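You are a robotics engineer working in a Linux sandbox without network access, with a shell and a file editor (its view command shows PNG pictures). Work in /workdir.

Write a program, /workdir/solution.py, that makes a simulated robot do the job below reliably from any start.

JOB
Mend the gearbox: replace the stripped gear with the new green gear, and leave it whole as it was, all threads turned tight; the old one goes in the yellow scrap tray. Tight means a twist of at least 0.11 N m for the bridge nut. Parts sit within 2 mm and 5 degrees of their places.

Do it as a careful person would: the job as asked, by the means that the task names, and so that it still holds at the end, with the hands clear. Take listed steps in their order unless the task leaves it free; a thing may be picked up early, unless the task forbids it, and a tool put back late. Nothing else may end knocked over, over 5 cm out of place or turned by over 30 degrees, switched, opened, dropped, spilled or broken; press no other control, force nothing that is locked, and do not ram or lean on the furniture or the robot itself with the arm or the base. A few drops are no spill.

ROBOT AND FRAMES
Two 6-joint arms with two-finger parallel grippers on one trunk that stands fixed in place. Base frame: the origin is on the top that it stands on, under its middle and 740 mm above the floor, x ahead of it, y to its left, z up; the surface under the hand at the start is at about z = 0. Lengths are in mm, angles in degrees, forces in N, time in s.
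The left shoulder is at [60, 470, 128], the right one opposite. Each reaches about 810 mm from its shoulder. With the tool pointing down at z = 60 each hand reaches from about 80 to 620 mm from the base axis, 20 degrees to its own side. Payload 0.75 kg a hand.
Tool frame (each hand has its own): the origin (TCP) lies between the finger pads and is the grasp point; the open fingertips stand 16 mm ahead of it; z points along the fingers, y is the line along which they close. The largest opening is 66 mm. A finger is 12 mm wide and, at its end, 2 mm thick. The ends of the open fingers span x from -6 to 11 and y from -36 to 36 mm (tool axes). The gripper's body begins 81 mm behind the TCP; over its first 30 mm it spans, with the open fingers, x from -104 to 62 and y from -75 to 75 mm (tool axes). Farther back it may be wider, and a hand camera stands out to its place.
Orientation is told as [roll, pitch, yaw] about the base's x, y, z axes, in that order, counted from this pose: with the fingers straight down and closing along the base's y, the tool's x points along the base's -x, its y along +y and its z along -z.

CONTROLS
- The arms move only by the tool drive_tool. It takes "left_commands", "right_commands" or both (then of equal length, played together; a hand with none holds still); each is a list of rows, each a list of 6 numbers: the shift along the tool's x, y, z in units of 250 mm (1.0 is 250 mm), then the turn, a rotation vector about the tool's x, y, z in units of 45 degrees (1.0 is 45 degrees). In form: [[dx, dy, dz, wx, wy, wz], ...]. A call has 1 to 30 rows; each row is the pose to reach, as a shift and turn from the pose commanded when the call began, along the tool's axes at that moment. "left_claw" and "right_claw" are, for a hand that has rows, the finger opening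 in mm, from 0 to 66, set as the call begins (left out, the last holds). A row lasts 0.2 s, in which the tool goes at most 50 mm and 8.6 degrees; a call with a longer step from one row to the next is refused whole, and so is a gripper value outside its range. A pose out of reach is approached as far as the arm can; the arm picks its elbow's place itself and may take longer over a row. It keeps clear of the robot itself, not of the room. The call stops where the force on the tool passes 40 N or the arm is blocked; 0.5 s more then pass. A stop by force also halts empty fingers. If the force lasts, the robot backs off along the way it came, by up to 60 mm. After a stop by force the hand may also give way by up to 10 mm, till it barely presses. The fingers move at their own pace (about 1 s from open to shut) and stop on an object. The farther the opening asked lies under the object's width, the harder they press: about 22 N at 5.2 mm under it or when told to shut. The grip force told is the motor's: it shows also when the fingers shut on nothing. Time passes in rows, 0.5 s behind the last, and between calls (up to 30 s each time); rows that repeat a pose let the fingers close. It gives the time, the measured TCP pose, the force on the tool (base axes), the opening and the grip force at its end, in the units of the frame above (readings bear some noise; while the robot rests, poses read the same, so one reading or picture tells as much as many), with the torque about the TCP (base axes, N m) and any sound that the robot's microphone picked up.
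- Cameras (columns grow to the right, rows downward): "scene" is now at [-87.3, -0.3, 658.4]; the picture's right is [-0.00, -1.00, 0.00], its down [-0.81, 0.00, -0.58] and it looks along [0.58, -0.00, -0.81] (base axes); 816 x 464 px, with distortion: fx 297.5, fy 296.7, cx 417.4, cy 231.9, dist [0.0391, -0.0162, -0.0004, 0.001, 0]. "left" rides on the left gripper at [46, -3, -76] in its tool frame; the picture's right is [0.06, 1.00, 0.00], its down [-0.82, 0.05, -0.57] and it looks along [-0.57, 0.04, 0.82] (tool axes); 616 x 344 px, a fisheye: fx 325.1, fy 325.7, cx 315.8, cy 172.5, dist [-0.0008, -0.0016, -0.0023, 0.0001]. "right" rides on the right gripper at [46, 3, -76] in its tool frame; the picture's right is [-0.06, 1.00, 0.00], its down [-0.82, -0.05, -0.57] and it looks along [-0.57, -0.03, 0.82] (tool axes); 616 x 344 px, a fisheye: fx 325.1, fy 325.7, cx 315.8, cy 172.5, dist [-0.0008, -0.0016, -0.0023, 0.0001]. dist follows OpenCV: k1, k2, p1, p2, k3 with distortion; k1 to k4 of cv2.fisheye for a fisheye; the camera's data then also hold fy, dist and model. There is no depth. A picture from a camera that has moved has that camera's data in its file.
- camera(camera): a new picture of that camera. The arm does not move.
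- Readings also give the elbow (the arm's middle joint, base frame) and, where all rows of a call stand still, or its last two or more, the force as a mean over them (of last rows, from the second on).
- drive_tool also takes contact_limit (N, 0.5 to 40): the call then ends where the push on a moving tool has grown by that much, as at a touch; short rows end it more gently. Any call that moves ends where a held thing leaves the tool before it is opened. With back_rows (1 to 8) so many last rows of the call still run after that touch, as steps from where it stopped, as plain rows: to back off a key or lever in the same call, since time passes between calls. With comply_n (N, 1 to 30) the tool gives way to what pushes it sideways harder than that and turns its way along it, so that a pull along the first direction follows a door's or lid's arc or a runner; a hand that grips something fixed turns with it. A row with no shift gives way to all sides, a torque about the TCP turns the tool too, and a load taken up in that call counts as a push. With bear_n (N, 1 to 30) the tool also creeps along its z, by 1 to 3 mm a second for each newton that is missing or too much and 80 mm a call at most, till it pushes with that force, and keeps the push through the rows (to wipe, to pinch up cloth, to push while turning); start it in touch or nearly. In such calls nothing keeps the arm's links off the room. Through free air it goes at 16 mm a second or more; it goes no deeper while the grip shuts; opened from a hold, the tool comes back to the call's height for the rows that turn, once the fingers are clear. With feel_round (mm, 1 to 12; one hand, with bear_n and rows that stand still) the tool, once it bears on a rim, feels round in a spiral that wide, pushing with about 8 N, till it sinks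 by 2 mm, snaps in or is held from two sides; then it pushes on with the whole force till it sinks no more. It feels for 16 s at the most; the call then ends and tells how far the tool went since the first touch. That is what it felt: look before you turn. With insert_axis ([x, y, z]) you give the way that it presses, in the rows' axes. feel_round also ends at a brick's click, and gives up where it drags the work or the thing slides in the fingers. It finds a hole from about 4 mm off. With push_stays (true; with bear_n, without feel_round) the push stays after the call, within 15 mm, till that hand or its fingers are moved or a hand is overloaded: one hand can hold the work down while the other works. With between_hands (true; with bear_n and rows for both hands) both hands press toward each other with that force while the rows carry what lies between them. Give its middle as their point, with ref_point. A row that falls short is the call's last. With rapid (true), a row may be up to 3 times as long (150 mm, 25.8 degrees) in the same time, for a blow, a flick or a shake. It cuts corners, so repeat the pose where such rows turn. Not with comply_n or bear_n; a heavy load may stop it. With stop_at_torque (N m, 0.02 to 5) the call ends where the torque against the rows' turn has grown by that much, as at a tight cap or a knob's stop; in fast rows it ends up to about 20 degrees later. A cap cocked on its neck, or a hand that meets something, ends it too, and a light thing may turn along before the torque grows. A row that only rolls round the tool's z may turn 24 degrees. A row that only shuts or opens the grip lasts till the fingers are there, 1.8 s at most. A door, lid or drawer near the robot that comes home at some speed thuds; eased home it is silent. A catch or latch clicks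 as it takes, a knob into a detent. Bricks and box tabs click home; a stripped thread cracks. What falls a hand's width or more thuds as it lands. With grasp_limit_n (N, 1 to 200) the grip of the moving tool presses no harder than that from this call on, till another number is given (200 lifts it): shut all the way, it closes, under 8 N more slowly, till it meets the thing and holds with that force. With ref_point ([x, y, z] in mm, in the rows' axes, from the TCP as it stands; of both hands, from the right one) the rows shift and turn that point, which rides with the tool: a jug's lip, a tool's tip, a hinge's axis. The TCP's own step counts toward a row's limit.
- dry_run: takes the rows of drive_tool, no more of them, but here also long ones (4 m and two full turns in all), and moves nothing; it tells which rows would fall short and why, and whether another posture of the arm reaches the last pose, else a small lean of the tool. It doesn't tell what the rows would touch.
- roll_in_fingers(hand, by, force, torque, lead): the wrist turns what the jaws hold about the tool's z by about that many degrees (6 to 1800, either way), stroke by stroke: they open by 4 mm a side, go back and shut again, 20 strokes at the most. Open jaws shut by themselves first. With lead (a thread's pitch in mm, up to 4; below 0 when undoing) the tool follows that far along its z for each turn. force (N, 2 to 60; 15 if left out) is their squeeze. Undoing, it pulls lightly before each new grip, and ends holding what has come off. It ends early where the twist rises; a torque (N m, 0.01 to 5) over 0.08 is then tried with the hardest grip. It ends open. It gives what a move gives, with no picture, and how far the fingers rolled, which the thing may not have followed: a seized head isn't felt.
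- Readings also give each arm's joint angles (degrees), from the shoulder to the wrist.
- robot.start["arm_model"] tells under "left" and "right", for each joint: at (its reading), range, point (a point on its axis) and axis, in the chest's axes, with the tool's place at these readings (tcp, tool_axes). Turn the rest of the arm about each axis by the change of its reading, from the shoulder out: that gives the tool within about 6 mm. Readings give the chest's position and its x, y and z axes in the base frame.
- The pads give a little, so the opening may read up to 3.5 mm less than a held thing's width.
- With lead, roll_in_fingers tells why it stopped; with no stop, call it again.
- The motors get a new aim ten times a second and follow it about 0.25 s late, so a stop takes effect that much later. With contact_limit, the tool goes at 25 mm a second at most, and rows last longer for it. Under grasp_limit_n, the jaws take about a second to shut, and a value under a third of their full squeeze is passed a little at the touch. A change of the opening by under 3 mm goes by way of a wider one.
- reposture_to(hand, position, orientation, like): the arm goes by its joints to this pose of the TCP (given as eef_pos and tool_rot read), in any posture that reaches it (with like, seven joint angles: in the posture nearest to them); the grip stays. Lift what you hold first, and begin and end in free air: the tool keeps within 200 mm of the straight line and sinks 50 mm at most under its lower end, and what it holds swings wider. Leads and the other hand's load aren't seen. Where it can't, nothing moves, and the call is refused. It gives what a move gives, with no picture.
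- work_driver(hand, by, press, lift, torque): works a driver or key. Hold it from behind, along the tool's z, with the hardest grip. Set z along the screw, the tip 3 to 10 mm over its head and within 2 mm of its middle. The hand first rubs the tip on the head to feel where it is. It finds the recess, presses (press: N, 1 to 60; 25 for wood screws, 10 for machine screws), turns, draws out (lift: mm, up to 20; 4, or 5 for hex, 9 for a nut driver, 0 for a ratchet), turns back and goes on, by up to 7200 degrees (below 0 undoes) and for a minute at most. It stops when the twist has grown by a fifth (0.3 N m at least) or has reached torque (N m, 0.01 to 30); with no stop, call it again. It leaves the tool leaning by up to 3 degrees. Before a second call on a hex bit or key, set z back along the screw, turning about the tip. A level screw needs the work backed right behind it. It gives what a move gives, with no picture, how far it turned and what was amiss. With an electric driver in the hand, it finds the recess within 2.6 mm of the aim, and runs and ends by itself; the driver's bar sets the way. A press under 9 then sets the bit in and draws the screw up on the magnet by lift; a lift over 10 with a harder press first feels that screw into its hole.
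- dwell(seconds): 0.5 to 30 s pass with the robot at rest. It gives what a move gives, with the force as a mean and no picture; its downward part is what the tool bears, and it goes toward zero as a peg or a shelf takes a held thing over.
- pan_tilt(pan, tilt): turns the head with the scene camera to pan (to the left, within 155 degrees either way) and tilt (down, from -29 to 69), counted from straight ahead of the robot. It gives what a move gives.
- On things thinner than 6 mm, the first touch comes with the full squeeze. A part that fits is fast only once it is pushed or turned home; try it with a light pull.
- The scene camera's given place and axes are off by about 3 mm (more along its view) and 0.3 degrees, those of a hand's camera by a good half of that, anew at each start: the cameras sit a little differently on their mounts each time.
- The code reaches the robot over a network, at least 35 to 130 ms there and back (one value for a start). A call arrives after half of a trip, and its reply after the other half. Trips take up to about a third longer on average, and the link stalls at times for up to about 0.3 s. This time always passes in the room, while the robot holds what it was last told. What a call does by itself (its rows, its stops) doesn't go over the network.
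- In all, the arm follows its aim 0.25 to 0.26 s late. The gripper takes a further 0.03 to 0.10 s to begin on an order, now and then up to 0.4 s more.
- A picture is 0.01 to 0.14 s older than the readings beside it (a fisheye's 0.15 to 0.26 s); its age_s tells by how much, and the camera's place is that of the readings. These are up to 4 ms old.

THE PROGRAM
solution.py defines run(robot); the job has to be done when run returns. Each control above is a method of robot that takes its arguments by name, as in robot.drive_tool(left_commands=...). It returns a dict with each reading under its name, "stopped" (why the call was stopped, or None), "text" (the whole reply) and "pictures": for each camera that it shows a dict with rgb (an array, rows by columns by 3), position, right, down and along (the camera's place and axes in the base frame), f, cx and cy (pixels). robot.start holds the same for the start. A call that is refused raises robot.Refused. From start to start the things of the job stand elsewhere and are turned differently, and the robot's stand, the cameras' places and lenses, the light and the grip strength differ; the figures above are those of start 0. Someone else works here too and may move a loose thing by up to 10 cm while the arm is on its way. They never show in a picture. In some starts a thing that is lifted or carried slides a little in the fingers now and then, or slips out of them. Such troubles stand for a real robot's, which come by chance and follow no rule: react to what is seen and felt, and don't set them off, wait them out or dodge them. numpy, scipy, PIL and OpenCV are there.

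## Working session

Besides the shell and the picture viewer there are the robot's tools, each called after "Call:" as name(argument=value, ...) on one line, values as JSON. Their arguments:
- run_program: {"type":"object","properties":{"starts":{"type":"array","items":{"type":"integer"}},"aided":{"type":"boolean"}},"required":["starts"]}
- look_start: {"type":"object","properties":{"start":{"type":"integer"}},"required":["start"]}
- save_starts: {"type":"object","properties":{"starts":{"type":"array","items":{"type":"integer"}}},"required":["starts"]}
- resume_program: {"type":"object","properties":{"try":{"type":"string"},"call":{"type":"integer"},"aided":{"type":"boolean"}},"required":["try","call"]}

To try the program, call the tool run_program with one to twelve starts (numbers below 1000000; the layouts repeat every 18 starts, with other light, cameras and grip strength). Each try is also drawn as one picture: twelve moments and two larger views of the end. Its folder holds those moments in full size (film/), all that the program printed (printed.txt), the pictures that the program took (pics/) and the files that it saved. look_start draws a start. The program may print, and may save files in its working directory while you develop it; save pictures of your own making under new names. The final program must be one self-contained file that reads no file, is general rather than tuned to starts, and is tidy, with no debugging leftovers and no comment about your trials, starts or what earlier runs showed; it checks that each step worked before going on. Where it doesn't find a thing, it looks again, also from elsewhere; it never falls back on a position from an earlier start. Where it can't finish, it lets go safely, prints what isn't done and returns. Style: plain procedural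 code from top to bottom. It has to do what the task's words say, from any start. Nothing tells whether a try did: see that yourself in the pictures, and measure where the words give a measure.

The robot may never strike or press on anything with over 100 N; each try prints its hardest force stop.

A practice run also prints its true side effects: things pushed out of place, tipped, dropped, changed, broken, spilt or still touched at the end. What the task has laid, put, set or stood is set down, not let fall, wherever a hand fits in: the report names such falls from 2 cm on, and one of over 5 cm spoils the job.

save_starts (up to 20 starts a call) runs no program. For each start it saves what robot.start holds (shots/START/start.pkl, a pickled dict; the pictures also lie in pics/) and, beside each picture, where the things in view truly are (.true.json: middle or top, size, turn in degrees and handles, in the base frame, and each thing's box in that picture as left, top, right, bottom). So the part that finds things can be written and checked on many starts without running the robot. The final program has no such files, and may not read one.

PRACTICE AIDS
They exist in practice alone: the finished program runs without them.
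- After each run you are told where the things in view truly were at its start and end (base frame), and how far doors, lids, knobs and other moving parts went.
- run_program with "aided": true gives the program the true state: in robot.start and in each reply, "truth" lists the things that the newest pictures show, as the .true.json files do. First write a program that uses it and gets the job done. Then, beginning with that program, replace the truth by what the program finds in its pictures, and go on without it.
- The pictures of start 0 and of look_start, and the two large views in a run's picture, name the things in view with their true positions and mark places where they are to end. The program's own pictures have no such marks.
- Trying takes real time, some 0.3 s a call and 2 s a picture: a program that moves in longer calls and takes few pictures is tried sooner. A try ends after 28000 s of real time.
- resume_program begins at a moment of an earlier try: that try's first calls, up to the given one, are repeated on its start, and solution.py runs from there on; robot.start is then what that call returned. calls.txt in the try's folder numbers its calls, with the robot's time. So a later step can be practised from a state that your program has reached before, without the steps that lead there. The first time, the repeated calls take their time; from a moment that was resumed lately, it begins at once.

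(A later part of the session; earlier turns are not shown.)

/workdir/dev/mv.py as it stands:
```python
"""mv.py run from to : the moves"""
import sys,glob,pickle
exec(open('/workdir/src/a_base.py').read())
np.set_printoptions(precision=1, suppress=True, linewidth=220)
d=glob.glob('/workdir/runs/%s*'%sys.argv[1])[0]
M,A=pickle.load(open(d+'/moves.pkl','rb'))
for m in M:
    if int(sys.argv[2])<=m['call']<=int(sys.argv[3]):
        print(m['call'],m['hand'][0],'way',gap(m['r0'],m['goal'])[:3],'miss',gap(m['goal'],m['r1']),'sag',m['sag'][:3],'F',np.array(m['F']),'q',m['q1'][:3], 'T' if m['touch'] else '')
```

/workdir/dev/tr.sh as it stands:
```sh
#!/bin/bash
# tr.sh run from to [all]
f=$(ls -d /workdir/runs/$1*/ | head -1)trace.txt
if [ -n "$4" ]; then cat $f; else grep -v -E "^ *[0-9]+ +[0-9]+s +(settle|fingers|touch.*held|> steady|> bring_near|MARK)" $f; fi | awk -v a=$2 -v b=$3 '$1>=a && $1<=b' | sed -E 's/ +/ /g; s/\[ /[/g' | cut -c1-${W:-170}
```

```bash
cd /workdir && W=190 dev/tr.sh 024_start8 372 440; echo; W=190 dev/tr.sh 024_start8 540 590 
```

```text
 372 502s TRUE bridge nut [-87, -136, 48] y70 t0
 372 502s inspect right -> True 1.00/28 off [-0.2 -1.8 1.2 -0.1 0.1 0.4]
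 375 506s travel right -> [0.8 -90.9 129.6] tilt[0.1 0.1] yaw 90.4 F[0.3 0.8 1.1] Mz 0.04 w 17.5 held [1. -89.2 107.4][0. 0. 0.]
 376 506s TRUE bridge nut [1, -91, 115] y68 t1
 376 506s inspect right -> True 0.96/22 off [-0.2 -1.1 -0.1 0. 0.1 0.4]
 376 506s sight right -> True 0.76/152 err [1.5 8.6 2.2 -0.5 -3.1 3.3]
 378 507s TRUE bridge nut [-108, 139, 24] y84 t0; bridge nut [6, -90, 102] y68 t4
 378 507s inspect right -> True 1.00/26 off [-0.1 -1. -0.1 0.1 0.1 0.2]
 378 507s sight right -> True 0.83/101 err [1.7 8.5 1.7 -0.5 -3. 3.2]
 383 513s lower right 89.0 4.0 -> 92.57 [5.7 -89.1 113.5] tilt[-0.3 -0.4] yaw 90.2 F[0.3 0.4 5.9] Mz -0.06 w 17.5 held [6. -88. 92.6][0.4 -0.4 0. ]
 388 518s > feel_in right 92.6 6.0
 389 520s lower right 86.6 0.0 0.0 0.0 -> 94.67 [-0.7 -90.3 115.6] tilt[0.2 -0.2] yaw 90.2 F[-2.4 -2.1 12.7] Mz -0.04 w 17.5 held [-0.6 -89.3 94.7][0.2 0.1 -0.1]
 390 522s lower right 86.6 0.0 2.0 0.0 -> 94.17 [-0.8 -90. 115.1] tilt[0.1 -0.3] yaw 90.3 F[-3.8 -4.8 11.8] Mz -0.03 w 17.5 held [-0.7 -88.9 94.2][0.3 0. 0.1]
 391 524s lower right 86.6 1.7 1.3 0.0 -> 93.87 [-1. -90.1 114.8] tilt[0.2 -0.4] yaw 90.7 F[-4. -5.9 9.1] Mz -0.08 w 17.5 held [-0.9 -89. 93.9][0.3 0.1 0.5]
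 392 526s lower right 86.6 2.2 -0.5 0.0 -> 93.77 [-0.8 -90.3 114.7] tilt[0.1 -0.3] yaw 90.4 F[-3.8 -2.7 10.7] Mz 0.06 w 17.5 held [-0.7 -89.2 93.8][0.2 0. 0.2]
 393 528s lower right 86.6 1.0 -2.2 0.0 -> 90.57 [-1.6 -91.2 111.5] tilt[0.2 -0.3] yaw 90.6 F[-2.1 0.7 9.6] Mz -0.07 w 17.5 held [-1.5 -90.1 90.6][0.2 0.1 0.4]
 394 529s lower right 86.6 -1.1 -2.3 0.0 -> 90.57 [-1.7 -91.3 111.5] tilt[0. -0.6] yaw 90.3 F[-1.3 -0.6 6.9] Mz 0.02 w 17.5 held [-1.5 -90.1 90.6][0.6 -0.1 0.1]
 395 531s lower right 86.6 -2.7 -0.6 0.0 -> 90.47 [-1.7 -91.4 111.4] tilt[-0.1 -0.5] yaw 90.2 F[-1.5 -4.4 5.4] Mz 0.05 w 17.5 held [-1.5 -90.2 90.5][0.5 -0.2 0. ]
 396 532s lower right 86.6 -2.2 1.8 0.0 -> 90.47 [-1.8 -91.2 111.4] tilt[-0.1 -0.1] yaw 90.0 F[-4.8 -9.9 3.8] Mz 0.05 w 17.5 held [-1.6 -90.2 90.5][0.1 -0.2 -0.3]
 397 534s lower right 86.6 0.1 3.0 0.0 -> 90.46 [-1.7 -91. 111.4] tilt[0.1 0.4] yaw 90.1 F[-7.8 -12.1 5.9] Mz -0.06 w 17.5 held [-1.5 -90.2 90.5][-0.4 0. -0.2]
 398 535s lower right 86.6 2.5 1.9 0.0 -> 90.56 [-1.6 -90.9 111.5] tilt[0.3 0.3] yaw 90.4 F[-8.2 -12.4 5.7] Mz -0.03 w 17.5 held [-1.5 -90. 90.6][-0.4 0.2 0.1]
 399 537s lower right 86.6 3.2 -0.8 0.0 -> 90.46 [-1.5 -91. 111.4] tilt[0.4 0.2] yaw 90.4 F[-3.4 -2. 10.2] Mz -0.03 w 17.5 held [-1.5 -90.1 90.5][-0.3 0.3 0.1]
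 400 539s lower right 86.6 1.4 -3.2 0.0 -> 90.47 [-1.6 -91.1 111.4] tilt[0.2 -0.4] yaw 90.4 F[0.8 4.1 3.2] Mz -0.06 w 17.5 held [-1.5 -90. 90.5][0.3 0.1 0.2]
 401 540s lower right 86.6 -1.7 -3.2 0.0 -> 90.48 [-1.7 -91.2 111.4] tilt[0. -0.8] yaw 90.4 F[2.8 6.7 1.3] Mz 0.01 w 17.5 held [-1.5 -89.9 90.5][0.7 -0.1 0.2]
 402 542s lower right 86.6 -3.7 -0.7 0.0 -> 90.38 [-1.7 -91.3 111.3] tilt[-0.2 -0.6] yaw 90.2 F[1.5 0.4 5.8] Mz 0.09 w 17.5 held [-1.4 -90.1 90.4][0.6 -0.3 0. ]
 403 543s lower right 86.6 -3.0 2.5 0.0 -> 90.36 [-1.7 -91.1 111.3] tilt[0.2 0.1] yaw 90.0 F[-3.9 -8.8 2.6] Mz 0.06 w 17.5 held [-1.6 -90.2 90.4][-0.1 0.1 -0.3]
 404 545s lower right 86.6 0.1 4.1 0.0 -> 90.36 [-1.7 -90.9 111.3] tilt[0.2 0.5] yaw 90.1 F[-8.6 -13.6 5.7] Mz -0.03 w 17.5 held [-1.6 -90.1 90.4][-0.5 0.1 -0.2]
 405 547s lower right 86.6 3.4 2.5 0.0 -> 90.36 [-1.5 -90.7 111.3] tilt[0.4 0.4] yaw 90.5 F[-8.6 -12.8 5.7] Mz -0.07 w 17.5 held [-1.5 -89.9 90.4][-0.5 0.3 0.2]
 406 548s lower right 86.6 4.2 -1.1 0.0 -> 90.36 [-1.4 -90.7 111.3] tilt[0.7 0.3] yaw 90.6 F[-3.7 -2.6 11.2] Mz -0.06 w 17.5 held [-1.5 -89.8 90.4][-0.4 0.6 0.3]
 407 550s lower right 86.6 1.8 -4.1 0.0 -> 90.38 [-1.6 -91. 111.3] tilt[0.1 -0.7] yaw 90.6 F[1.2 5.9 1.2] Mz -0.02 w 17.5 held [-1.5 -89.8 90.4][0.6 0. 0.4]
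 408 552s SETBACK the right nut does not go on
 408 552s STEP 7 screw_on right nut
 411 554s travel right -> [0.9 -90.2 130.7] tilt[-0.3 -0.4] yaw 90.1 F[0.9 -0.2 1.5] Mz 0.02 w 17.5 held [1.2 -89.1 109.8][0.4 -0.4 -0.1]
 412 554s TRUE white gear [1, -41, 77] y-82 t0; bridge nut [4, -89, 115] y67 t0; output pulley [1, -41, 99] y-82 t0; gearbox frame [1, 0, 56] y-90 t0
 412 554s inspect right -> True 0.96/22 off [-0.2 -0.1 -1.1 0.2 0.1 0.3]
 412 554s sight right -> True 0.77/103 err [1.4 9.4 1.9 -0.4 -2.9 3.1]
 415 557s TRUE bridge nut [-108, 139, 24] y84 t0; bridge nut [7, -89, 103] y68 t1
 415 557s inspect right -> True 0.95/20 off [-0.2 -0. -1.1 0.2 0.1 0.3]
 415 557s sight right -> True 0.75/85 err [1.5 9.3 1.7 -0.4 -2.9 3.2]
 418 561s lower right 89.0 4.0 -> 95.48 [4.2 -88.9 115.4] tilt[-0.1 -0.9] yaw 90.3 F[0.3 0.2 12.8] Mz 0.01 w 17.5 held [4.5 -88.5 95.5][0.7 -0.2 0. ]
 423 566s > feel_in right 95.5 6.0
 424 568s lower right 89.5 0.0 0.0 0.0 -> 95.58 [1.1 -88.9 115.5] tilt[-0.3 -0.7] yaw 90.3 F[-0.2 0.7 12.5] Mz 0.04 w 17.5 held [1.5 -88.6 95.6][0.5 -0.4 0. ]
 425 570s lower right 89.5 0.0 2.0 0.0 -> 95.58 [1.1 -88.5 115.5] tilt[-0.4 -0.8] yaw 90.4 F[-0.2 -2.3 9.8] Mz 0.02 w 17.5 held [1.5 -88.2 95.6][0.6 -0.5 0.1]
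 426 572s lower right 89.5 1.7 1.3 0.0 -> 95.68 [1.3 -88.1 115.6] tilt[0. -0.8] yaw 90.6 F[-3.9 -5. 6.7] Mz -0.07 w 17.5 held [1.5 -87.8 95.7][0.7 -0.1 0.3]
 427 573s lower right 89.5 2.2 -0.5 0.0 -> 95.58 [1.6 -87.9 115.5] tilt[-0.1 -0.9] yaw 90.6 F[0.5 1.1 10.6] Mz 0.03 w 17.5 held [1.9 -87.5 95.6][0.8 -0.2 0.3]
 428 575s lower right 89.5 1.0 -2.2 0.0 -> 95.59 [1.7 -88.1 115.5] tilt[-0.4 -1.4] yaw 90.5 F[0.2 3.5 10.5] Mz 0.00 w 17.5 held [2.1 -87.5 95.6][1.3 -0.5 0.2]
 429 577s lower right 89.5 -1.1 -2.3 0.0 -> 95.59 [1.6 -88.4 115.5] tilt[-0.5 -1.5] yaw 90.1 F[2.1 3.2 10.3] Mz 0.04 w 17.5 held [2. -87.8 95.6][1.3 -0.6 -0.2]
 430 579s lower right 89.5 -2.7 -0.6 0.0 -> 95.49 [1.3 -89. 115.4] tilt[-0.6 -1.4] yaw 90.1 F[1.4 0.9 6.9] Mz 0.02 w 17.5 held [1.8 -88.5 95.5][1.2 -0.7 -0.2]
 431 581s lower right 89.5 -2.2 1.8 0.0 -> 95.58 [0.9 -89. 115.5] tilt[-0.4 -0.8] yaw 90.2 F[-1.3 -5.9 4.5] Mz 0.07 w 17.5 held [1.3 -88.7 95.6][0.6 -0.5 -0.1]
 432 582s lower right 89.5 0.1 3.0 0.0 -> 95.48 [1.1 -87.7 115.4] tilt[-0.2 -0.6] yaw 90.3 F[-2.7 -4.4 4.7] Mz 0.01 w 17.5 held [1.4 -87.5 95.5][0.4 -0.3 0. ]
 433 584s lower right 89.5 2.5 1.9 0.0 -> 95.48 [2. -86.3 115.4] tilt[-0.4 -0.9] yaw 90.5 F[-1.5 0.5 8.3] Mz -0.01 w 17.5 held [2.4 -85.9 95.5][0.8 -0.5 0.2]
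 434 586s lower right 89.5 3.2 -0.8 0.0 -> 95.49 [2.3 -86.2 115.4] tilt[-0.5 -1.3] yaw 90.6 F[1.2 3.3 10.3] Mz -0.05 w 17.5 held [2.7 -85.7 95.5][1.2 -0.6 0.3]
 435 588s lower right 89.5 1.4 -3.2 0.0 -> 95.58 [1.9 -88.2 115.5] tilt[-0.4 -1.1] yaw 90.5 F[2.3 6.6 5.9] Mz -0.07 w 17.5 held [2.3 -87.7 95.6][1. -0.5 0.2]
 436 590s lower right 89.5 -1.7 -3.2 0.0 -> 95.48 [0.5 -91.4 115.4] tilt[-0.5 -1.2] yaw 90.2 F[3.5 5.6 3.6] Mz 0.03 w 17.5 held [0.9 -90.9 95.5][1. -0.6 -0.1]
 437 592s lower right 89.5 -3.7 -0.7 0.0 -> 95.28 [0.2 -91.5 115.2] tilt[-0.5 -1.1] yaw 89.8 F[-1. -3. 7.2] Mz 0.04 w 17.5 held [0.6 -91.1 95.3][0.9 -0.6 -0.5]
 438 594s lower right 89.5 -3.0 2.5 0.0 -> 90.88 [-2.2 -90.6 110.8] tilt[0.2 -0.1] yaw 90.1 F[-3.7 -8.1 2.8] Mz 0.02 w 17.5 held [-2. -90.5 90.9][-0.1 0.1 -0.3]
 439 595s lower right 86.0 -> 91.08 [-1.6 -90.5 111. ] tilt[0.1 -0.2] yaw 90.4 F[-2. -2.6 12.2] Mz -0.03 w 17.5 held [-1.4 -90.4 91.1][0.1 0. 0. ]
 440 596s let_go right 26.5 -> [-1.3 -90.2 109.3] tilt[0.1 -0.1] yaw 90.5 F[0.3 1.5 -1.4] Mz 0.00 w 26.4

 541 734s TRUE bridge nut [-109, 141, 48] y83 t0
 541 734s inspect left -> True 0.97/29 off [0.1 3.2 0.5 0.6 0.1 0.2]
 544 739s travel right 42.0 -> [-0.4 -113.5 136.7] tilt[0.7 -50.9] yaw 91.2 F[0.2 1. 2. ] Mz 0.05 w 42.2
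 545 739s TRUE bridge nut [-108, 140, 50] y83 t0
 545 739s sight right -> True 0.72/164 err [-3.5 2.7 -0.5 -1.7 -2.9 2.7]
 549 743s TRUE bridge nut [-108, 139, 50] y83 t0; bridge nut [1, -89, 91] y34 t0
 549 743s sight right -> True 0.64/88 err [-5.1 4. -2.3 -1.6 -2.6 3.1]
 552 748s touch [2.3 -86.9 73.5] tilt[-0.2 -51.9] yaw 89.0 F[-1.6 -1.1 13.2] Mz -0.02 w 42.2
 555 751s travel left -> [-0.7 87.7 132.4] tilt[0.1 0.7] yaw -89.8 F[1.3 -0.9 0.9] Mz 0.01 w 18.8 held [-0.6 90.6 111. ][-0.3 -0.2 -180. ]
 556 751s TRUE bridge nut [-3, 94, 115] y83 t1
 556 751s inspect left -> True 0.92/23 off [0.1 4. -1.3 0.8 0. 0.2]
 556 751s sight left -> True 0.60/104 err [4.9 9.2 3.1 0.7 1.3 1.4]
 559 754s TRUE bridge nut [5, 88, 104] y82 t3
 559 754s inspect left -> True 0.96/22 off [0.1 4.4 -1.9 0.8 0.1 0.1]
 559 754s sight left -> True 0.53/62 err [4.9 9.1 2.7 0.8 1.4 1.3]
 564 760s lower left 89.0 4.0 -> 95.48 [4.6 83. 114.6] tilt[-0.3 1.7] yaw -89.6 F[0.4 -1.6 9.8] Mz 0.03 w 18.5 held [4.7 86.8 95.5][0.5 -1.4 -179.8]
 569 765s > feel_in left 95.5 6.0
 570 767s lower left 89.5 0.0 0.0 0.0 -> 95.61 [0.7 83.3 114.7] tilt[-0.5 1.4] yaw -89.8 F[-0.2 0.6 7.9] Mz -0.04 w 17.8 held [0.9 87.2 95.6][0.8 -0.9 -180. ]
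 571 769s lower left 89.5 0.0 2.0 0.0 -> 95.60 [0.7 83.2 114.7] tilt[-0.5 1.4] yaw -89.9 F[1. -3.9 10.9] Mz 0.05 w 17.8 held [0.9 87.1 95.6][-0.8 0.9 179.9]
 572 771s lower left 89.5 1.7 1.3 0.0 -> 95.60 [0.8 83.2 114.7] tilt[-0.5 1.5] yaw -90.0 F[-0.6 -2.2 8.2] Mz 0.08 w 17.8 held [1. 87.1 95.6][-0.8 1.1 179.8]
 573 772s lower left 89.5 2.2 -0.5 0.0 -> 95.60 [0.9 83.3 114.7] tilt[-0.5 1.4] yaw -90.0 F[-2.7 2.4 7.9] Mz 0.03 w 17.8 held [1.1 87.2 95.6][-0.8 0.9 179.8]
 574 774s lower left 89.5 1.0 -2.2 0.0 -> 95.60 [1. 83.1 114.7] tilt[-0.4 1.4] yaw -89.9 F[-3. 2.2 6.9] Mz -0.04 w 17.8 held [1.2 87. 95.6][-0.6 0.9 179.9]
 575 776s lower left 89.5 -1.1 -2.3 0.0 -> 95.61 [1. 82.8 114.7] tilt[-0.5 1.4] yaw -89.6 F[1.3 2.7 7.5] Mz -0.03 w 17.8 held [1.2 86.7 95.6][0.8 -0.9 -179.8]
 576 778s lower left 89.5 -2.7 -0.6 0.0 -> 95.39 [0.8 82.3 114.5] tilt[-0.6 1.6] yaw -89.6 F[2.8 -3.2 9.6] Mz -0.06 w 17.8 held [1. 86.2 95.4][0.9 -1.2 -179.8]
 577 780s lower left 89.5 -2.2 1.8 0.0 -> 95.79 [-1.1 83.9 114.9] tilt[-0.6 1.7] yaw -90.0 F[3.2 -5.6 2.9] Mz 0.03 w 17.8 held [-0.8 87.7 95.8][-0.9 1.4 179.8]
 578 782s lower left 89.5 0.1 3.0 0.0 -> 95.68 [-1.1 84.2 114.8] tilt[-0.5 1.7] yaw -90.1 F[-0.4 0.1 7.4] Mz -0.06 w 17.8 held [-0.9 88. 95.7][-0.8 1.4 179.7]
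 579 784s lower left 89.5 2.5 1.9 0.0 -> 95.70 [-1. 84.4 114.8] tilt[-0.4 1.5] yaw -90.0 F[-3.2 2. 7.6] Mz 0.07 w 17.8 held [-0.8 88.3 95.7][-0.6 1.1 179.8]
 580 785s lower left 89.5 3.2 -0.8 0.0 -> 95.40 [1.2 82.4 114.5] tilt[-0.4 1.4] yaw -90.0 F[-4. 4.6 6. ] Mz 0.01 w 17.8 held [1.4 86.3 95.4][-0.6 0.9 179.8]
 581 787s lower left 89.5 1.4 -3.2 0.0 -> 95.22 [1.5 81.9 114.3] tilt[-0.2 1.2] yaw -90.1 F[-2.5 3. 6.9] Mz -0.04 w 17.8 held [1.6 85.9 95.2][-0.3 0.6 179.8]
 582 789s lower left 89.5 -1.7 -3.2 0.0 -> 92.03 [0.9 80.2 111.1] tilt[-0.5 1. ] yaw -89.8 F[2.8 -2. 8.3] Mz -0.05 w 17.8 held [1.1 84.3 92. ][0.8 -0.3 -179.9]
 583 791s lower left 86.0 -> 92.58 [0.1 81.5 111.7] tilt[-0.5 1.8] yaw -89.9 F[2.2 -6.7 3.5] Mz 0.03 w 17.8 held [0.3 85.3 92.6][-0.8 1.6 179.9]
 584 792s let_go left 26.5 -> [-0.2 82.5 110.9] tilt[-0.4 1.5] yaw -89.9 F[-1.4 2.6 -2.2] Mz 0.00 w 26.7
 586 793s TRUE blue gear [1, 28, 62] y-92 t0; bridge nut [1, 81, 93] y66 t30; bridge nut [1, -89, 91] y35 t0
 586 793s sight left -> False 0.46/97 err [4.9 9.1 2.7 0.8 1.4 1.3]
 586 793s SETBACK the left hand does not see the gearbox
 586 793s STEP 8 screw_on left nut
 586 793s > come_over left 26.5
 589 796s travel left 26.5 -> [0. 89.9 144. ] tilt[0.1 0.1] yaw -89.9 F[-3.2 3.4 -1.1] Mz 0.05 w 26.7
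 590 796s sight left -> False 0.49/122 err [4.9 9.1 2.7 0.8 1.4 1.3]
 590 796s SETBACK the left hand does not see the gearbox
```

```bash
cd /workdir && grep -l feel_round dev/* src/* 2>/dev/null; python3 dev/mv.py 024_start8 517 572; W=190 dev/tr.sh 024_start8 520 570 all | grep -v TRUE
```

```text
518 l way [-0.   0.  59.7] miss [ 0.5 -3.2 14.1 -1.9 -0.3  0.4] sag [-0.5 -0.8  1.8] F [-1.5  0.2 -3.1] q [ 43.2   1.7 121. ] 
520 l way [ -2.6   0.9 -52.9] miss [ 4.5 -4.8 11.2 -1.3 -0.9  0.4] sag [-0.7  0.3  0.4] F [ 0.8 -1.   1.6] q [ 69.4   3.9 112.4] 
522 l way [ -2.2  -1.7 -33.7] miss [ 2.  -4.3 10.1 -0.8 -0.4  0.2] sag [-2.1  1.7 -1. ] F [ 0.6 -0.4  2. ] q [ 69.7   7.6 112.6] 
523 l way [ -2.    4.3 -10.1] miss [ 1.5 -3.5  8.3 -0.5 -0.2  0.1] sag [-2.8  3.1 -2.4] F [0.7 0.  1.3] q [ 69.7   7.8 112.7] 
524 l way [-1.5  3.5 -8.3] miss [ 1.3 -3.1  7.4 -0.4 -0.2  0.1] sag [-3.3  4.4 -3.8] F [ 1.4 -0.9  2.1] q [ 69.7   7.9 112.9] 
525 l way [-1.3  3.1 -7.4] miss [ 0.6 -1.7  5.7 -0.4 -0.1 -0. ] sag [-3.8  5.5 -5.2] F [ 0.  -1.2  1.8] q [ 69.7   7.9 113.2] 
526 l way [-0.   0.  17.3] miss [ 1.3 -3.4  8.8 -0.6 -0.2 -0. ] sag [-2.1  1.7 -1. ] F [-0.8  1.3 -2.8] q [ 69.7   5.7 110.5] 
528 l way [ -2.3   5.1 -10.2] miss [ 2.3 -3.3  7.6 -0.7 -0.4 -0. ] sag [-2.5  2.9 -2.4] F [-0.3  0.4  1.9] q [ 69.6   5.6 110.8] 
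530 l way [ -2.1   5.4 -30.6] miss [ 2.1 -2.4  7.6 -0.4 -0.3  0.4] sag [-3.3  4.1 -3.8] F [-0.6 -1.1  2.3] q [ 69.5   7.7 112.9] 
531 l way [-2.1  2.4 -7.6] miss [ 1.4 -1.4  5.  -0.4 -0.3  0.4] sag [-4.1  4.9 -5.2] F [ 0.1 -0.3  1.4] q [ 69.6   7.8 113.4] 
532 l way [-1.4  1.4 -5. ] miss [ 0.6 -0.2  3.4  0.2 -0.1 -0.1] sag [-4.6  5.4 -6.6] F [-0.2  0.7  1.1] q [ 69.6   8.1 113.4] 
533 l way [-0.6  0.2 -3.4] miss [ 0.3 -0.2  2.9  0.2 -0.1 -0.1] sag [-4.8  5.5 -7.8] F [0.7 1.4 1.3] q [ 69.7   8.1 113.4] 
535 l way [-0.1  2.7 -9.5] miss [ 1.2 -1.3  1.9 -0.4  0.1  0.3] sag [-4.9  5.5 -8.8] F [0.3 0.3 1.7] q [ 69.3   8.6 114.4] 
536 l way [-1.2  1.3 -1.9] miss [ 0.  -0.6  0.2  0.2 -0.1 -0.1] sag [-5.3  6.  -9.5] F [0.5 0.1 1.5] q [ 69.6   8.9 114.4] 
537 l way [ -0.    0.6 -15.2] miss [ 0.3 -1.9  1.8 -0.1 -0.1  0.1] sag [-5.3  6.2 -9.6] F [ 1.  -1.5  0.7] q [ 69.6  10.4 115.3] 
538 l way [-0.3  1.9 -1.8] miss [ 0.3 -0.8  0.6 -0.  -0.1  0.1] sag [ -5.4   6.9 -10.2] F [-0.4 -1.9  0.8] q [ 69.6  10.4 115.5] 
540 l way [-0.  0. 25.] miss [-0.8  2.2 -0.8  0.1 -0.  -0.2] sag [ -5.6   7.2 -10.4] F [-0.8 -0.1 -2.8] q [ 69.6   7.6 114.1] 
542 r way [-0.  -0.  14.9] miss [ 0.3  1.1 -2.5  0.3 -0.1  0.3] sag [-1.  -0.6  2.1] F [-0.4 -0.3 -2.1] q [56.6 20.5 78.3] 
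544 r way [  1.   -5.1 -12.5] miss [-0.4  3.5  1.7  1.  -0.2  1. ] sag [-1.2 -1.   2.9] F [0.2 1.  2. ] q [ 40.4   1.6 122.1] 
546 r way [  4.3  27.1 -19. ] miss [-1.6  0.  -0.4  0.   0.1  0.5] sag [-1.  -2.2  2.4] F [-1.9 -3.5  0.8] q [ 43.4   7.5 119.1] 
547 r way [  1.6  -0.  -30.6] miss [ 1.1  1.6  2.   0.4 -0.5  0.2] sag [-0.4 -2.2  2.5] F [ 1.2 -0.5  1.8] q [ 43.4  11.4 120.8] 
548 r way [-1.1 -1.6 -2. ] miss [ 0.7  0.9  0.8  0.2 -0.1  0. ] sag [-0.8 -2.8  1.8] F [ 1.3  0.3 -0.4] q [ 43.4  11.4 120.8] 
550 r way [-0.2 -3.  -2.7] miss [-0.8  1.7  2.5  0.7 -0.3  0.4] sag [-1.1 -3.1  1.6] F [ 2.9  3.  -0.7] q [ 43.3  11.4 121.3] 
551 r way [ 0.8 -1.7 -2.5] miss [ 0.4  0.7  1.   0.1 -0.  -0.2] sag [-0.8 -3.7  0.7] F [0.4 0.9 0.9] q [ 43.3  11.4 121.3] 
552 r way [ -0.4  -0.7 -20. ] miss [ 2.3  5.1 12.5  1.8  0.3 -0.6] sag [-1.  -4.   0.3] F [-1.6 -1.1 13.2] q [ 43.3  13.3 121.6] T
553 l way [-0.   0.  72.3] miss [-1.7  3.1 -0.7  0.1 -0.   0.3] sag [ -5.3   6.4 -10.1] F [-0.3 -0.9 -2.8] q [ 69.7   1.2 106.7] 
555 l way [  2.6  -4.7 -16.5] miss [-0.6  0.7  4.  -0.1  0.2  0. ] sag [-4.7  5.3 -9.9] F [ 1.3 -0.9  0.9] q [58.5 17.9 85.1] 
557 l way [  7.7  -3.7 -12.4] miss [0.5 0.4 2.9 0.1 0.4 0.2] sag [ -4.5   5.1 -11.3] F [ 0.9 -1.1  2.3] q [57.3 18.9 85.5] 
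558 l way [-0.5 -0.4 -2.9] miss [-0.2  0.   0.8 -0.   0.2  0. ] sag [ -4.7   4.9 -12.3] F [ 1.7 -1.1  0.9] q [57.4 18.9 85.9] 
560 l way [ 0.4  1.2 -1.1] miss [-0.8  0.8  0.1  0.1  0.2 -0.3] sag [ -4.6   4.9 -12.6] F [ 3.3 -5.5  0.5] q [57.4 18.8 86.3] 
561 l way [ 0.8 -0.8 -0.1] miss [-0.4  0.5  0.1  0.   0.1 -0.3] sag [ -4.3   4.6 -12.6] F [-1.   1.2 -0.1] q [57.4 18.8 86.3] 
562 l way [ 0.4 -0.5 -0.1] miss [-0.7  0.1  0.1 -0.1  0.  -0.3] sag [ -4.2   4.5 -12.7] F [-1.4  2.  -0.4] q [57.5 18.8 86.3] 
563 l way [ 0.7 -0.1 -0.1] miss [-0.5  0.8  0.   0.2  0.   0.1] sag [ -4.    4.4 -12.7] F [-3.2  4.4 -0.6] q [57.5 18.8 86.2] 
564 l way [  0.5  -0.8 -10. ] miss [ 0.6 -2.9  6.5 -0.9 -0.3  0.2] sag [ -3.8   4.1 -12.7] F [ 0.4 -1.6  9.8] q [57.5 19.  86.7] T
565 l way [-0.6  2.9  3.9] miss [ 0.   1.4 -1.5  0.2  0.1  0.2] sag [ -3.8   4.1 -12.7] F [ 0.4  0.8 -1.9] q [57.4 18.9 86.4] 
566 l way [-4.  -1.4  1.5] miss [-0.1 -0.7  0.6 -0.3 -0.2 -0. ] sag [ -3.8   3.6 -12.2] F [ 3.3 -3.8 -0.2] q [58.  18.3 86.8] 
567 l way [ 0.1  0.7 -0.6] miss [-0.8 -0.4 -0.6 -0.1  0.1 -0. ] sag [ -3.8   3.9 -12.4] F [-3.1  3.4 -0.3] q [57.9 18.4 86.8] 
568 l way [0.8 0.4 0.6] miss [ 0.3  0.6 -0.3  0.   0.1 -0. ] sag [ -3.5   4.  -12.2] F [-2.5  4.1 -1. ] q [57.8 18.4 86.8] 
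569 l way [-0.3 -0.6  0.3] miss [ 0.3  0.6 -0.2  0.   0.1 -0. ] sag [ -3.7   3.8 -12.1] F [-2.7  4.6 -1.3] q [57.8 18.5 86.7] 
570 l way [-0.3 -0.6 -9.8] miss [ 0.7 -2.6  6.2 -0.6 -0.5  0. ] sag [ -3.8   3.6 -12. ] F [-0.2  0.6  7.9] q [58.  18.7 87.1] T
571 l way [-0.7  4.6 -6.2] miss [ 0.7 -4.7  6.2 -0.6 -0.5 -0.1] sag [ -3.8   3.6 -12. ] F [ 1.  -3.9 10.9] q [58.  18.6 87.2] T
572 l way [ 0.9  4.  -6.2] miss [-0.8 -4.   6.2 -0.7 -0.5 -0.2] sag [ -3.8   3.6 -12. ] F [-0.6 -2.2  8.2] q [58.  18.6 87.2] T
 520 716s travel left 34.0 -> [-104.4 134.6 95.4] tilt[-1.1 1.5] yaw -89.1 F[0.8 -1. 1.6] Mz 0.00 w 34.3
 521 716s locate left left nut 35.0 -> True 0.72/41 [-106.8 131.3 18.5][0.2 -0.3 -179.1]
 525 720s SETBACK something is in the way of the left hand
 525 720s STEP 8 screw_on left nut
 525 720s > bring_near left nut left
 525 720s > pick left left nut
 528 723s travel left 34.0 -> [-104.5 128.1 92.1] tilt[-0.6 0.9] yaw -89.1 F[-0.3 0.4 1.9] Mz -0.05 w 34.3
 529 723s locate left left nut 35.0 -> True 0.74/40 [-106.7 131.8 18.9][0.1 -0.3 -179.9]
 533 727s settle left 1.5 -> [-106.4 131.7 64.8] tilt[-0.2 0. ] yaw -90.0 F[0.7 1.4 1.3] Mz -0.06 w 34.3
 534 727s locate left left nut 15.0 -> True 0.82/47 [-106.7 132.8 19.2][0.1 -0.3 -179.9]
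 536 729s settle left 1.0 -> [-106.7 132.3 55.4] tilt[-0.2 0. ] yaw -90.0 F[0.5 0.1 1.5] Mz -0.04 w 34.3
 538 732s settle left 1.2 3.0 -> [-106.4 132.1 40.8] tilt[-0.2 0.2] yaw -89.8 F[-0.4 -1.9 0.8] Mz 0.07 w 34.3
 539 732s fingers left 0.0 -> [-106.3 132. 40.8] tilt[-0.2 0.2] yaw -89.8 F[0.5 -2. 0.9] Mz -0.04 w 18.8
 539 732s take left left nut -> [-106.3 132. 40.8] tilt[-0.2 0.2] yaw -89.8 F[0.5 -2. 0.9] Mz -0.04 w 18.8 held [-106.7 132.8 19.2][0.1 -0.3 -179.9]
 541 734s inspect left -> True 0.97/29 off [0.1 3.2 0.5 0.6 0.1 0.2]
 541 734s > steady right
 544 739s travel right 42.0 -> [-0.4 -113.5 136.7] tilt[0.7 -50.9] yaw 91.2 F[0.2 1. 2. ] Mz 0.05 w 42.2
 545 739s sight right -> True 0.72/164 err [-3.5 2.7 -0.5 -1.7 -2.9 2.7]
 546 741s settle right 2.0 -> [-1.6 -92. 114.6] tilt[0.4 -50. ] yaw 90.3 F[-1.9 -3.5 0.8] Mz 0.06 w 42.2
 548 743s settle right 2.0 -> [0.7 -91.1 84.8] tilt[0. -50.2] yaw 90.1 F[1.3 0.3 -0.4] Mz 0.06 w 42.2
 549 743s sight right -> True 0.64/88 err [-5.1 4. -2.3 -1.6 -2.6 3.1]
 551 745s settle right 1.2 -> [0.4 -91.3 81. ] tilt[-0.1 -50.1] yaw 89.9 F[0.4 0.9 0.9] Mz 0.08 w 42.2
 552 748s touch [2.3 -86.9 73.5] tilt[-0.2 -51.9] yaw 89.0 F[-1.6 -1.1 13.2] Mz -0.02 w 42.2
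 555 751s travel left -> [-0.7 87.7 132.4] tilt[0.1 0.7] yaw -89.8 F[1.3 -0.9 0.9] Mz 0.01 w 18.8 held [-0.6 90.6 111. ][-0.3 -0.2 -180. ]
 556 751s inspect left -> True 0.92/23 off [0.1 4. -1.3 0.8 0. 0.2]
 556 751s sight left -> True 0.60/104 err [4.9 9.2 3.1 0.7 1.3 1.4]
 558 754s settle left 1.2 -> [3.7 86.3 119.5] tilt[0.1 0.8] yaw -89.7 F[1.7 -1.1 0.9] Mz 0.01 w 18.8 held [3.7 90. 99.8][-0.3 0. -180. ]
 559 754s inspect left -> True 0.96/22 off [0.1 4.4 -1.9 0.8 0.1 0.1]
 559 754s sight left -> True 0.53/62 err [4.9 9.1 2.7 0.8 1.4 1.3]
 563 758s settle left -> [3.5 86.7 118.1] tilt[0. 0.6] yaw -89.8 F[-3.2 4.4 -0.6] Mz -0.03 w 18.8 held [3.5 90.9 99.1][0. 0.3 -179.9]
 564 760s touch [4.6 83. 114.6] tilt[-0.3 1.7] yaw -89.6 F[0.4 -1.6 9.8] Mz 0.03 w 18.5 held [4.7 86.8 95.5][0.5 -1.4 -179.8]
 564 760s lower left 89.0 4.0 -> 95.48 [4.6 83. 114.6] tilt[-0.3 1.7] yaw -89.6 F[0.4 -1.6 9.8] Mz 0.03 w 18.5 held [4.7 86.8 95.5][0.5 -1.4 -179.8]
 569 765s settle left -> [0.3 86.5 118.3] tilt[0.1 0.8] yaw -89.9 F[-2.7 4.6 -1.3] Mz -0.06 w 17.8 held [0.3 90.6 99.3][0.2 0. 180. ]
 569 765s > feel_in left 95.5 6.0
 570 767s touch [0.7 83.3 114.7] tilt[-0.5 1.4] yaw -89.8 F[-0.2 0.6 7.9] Mz -0.04 w 17.8 held [0.9 87.2 95.6][0.8 -0.9 -180. ]
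 570 767s lower left 89.5 0.0 0.0 0.0 -> 95.61 [0.7 83.3 114.7] tilt[-0.5 1.4] yaw -89.8 F[-0.2 0.6 7.9] Mz -0.04 w 17.8 held [0.9 87.2 95.6][0.8 -0.9 -180. ]
```

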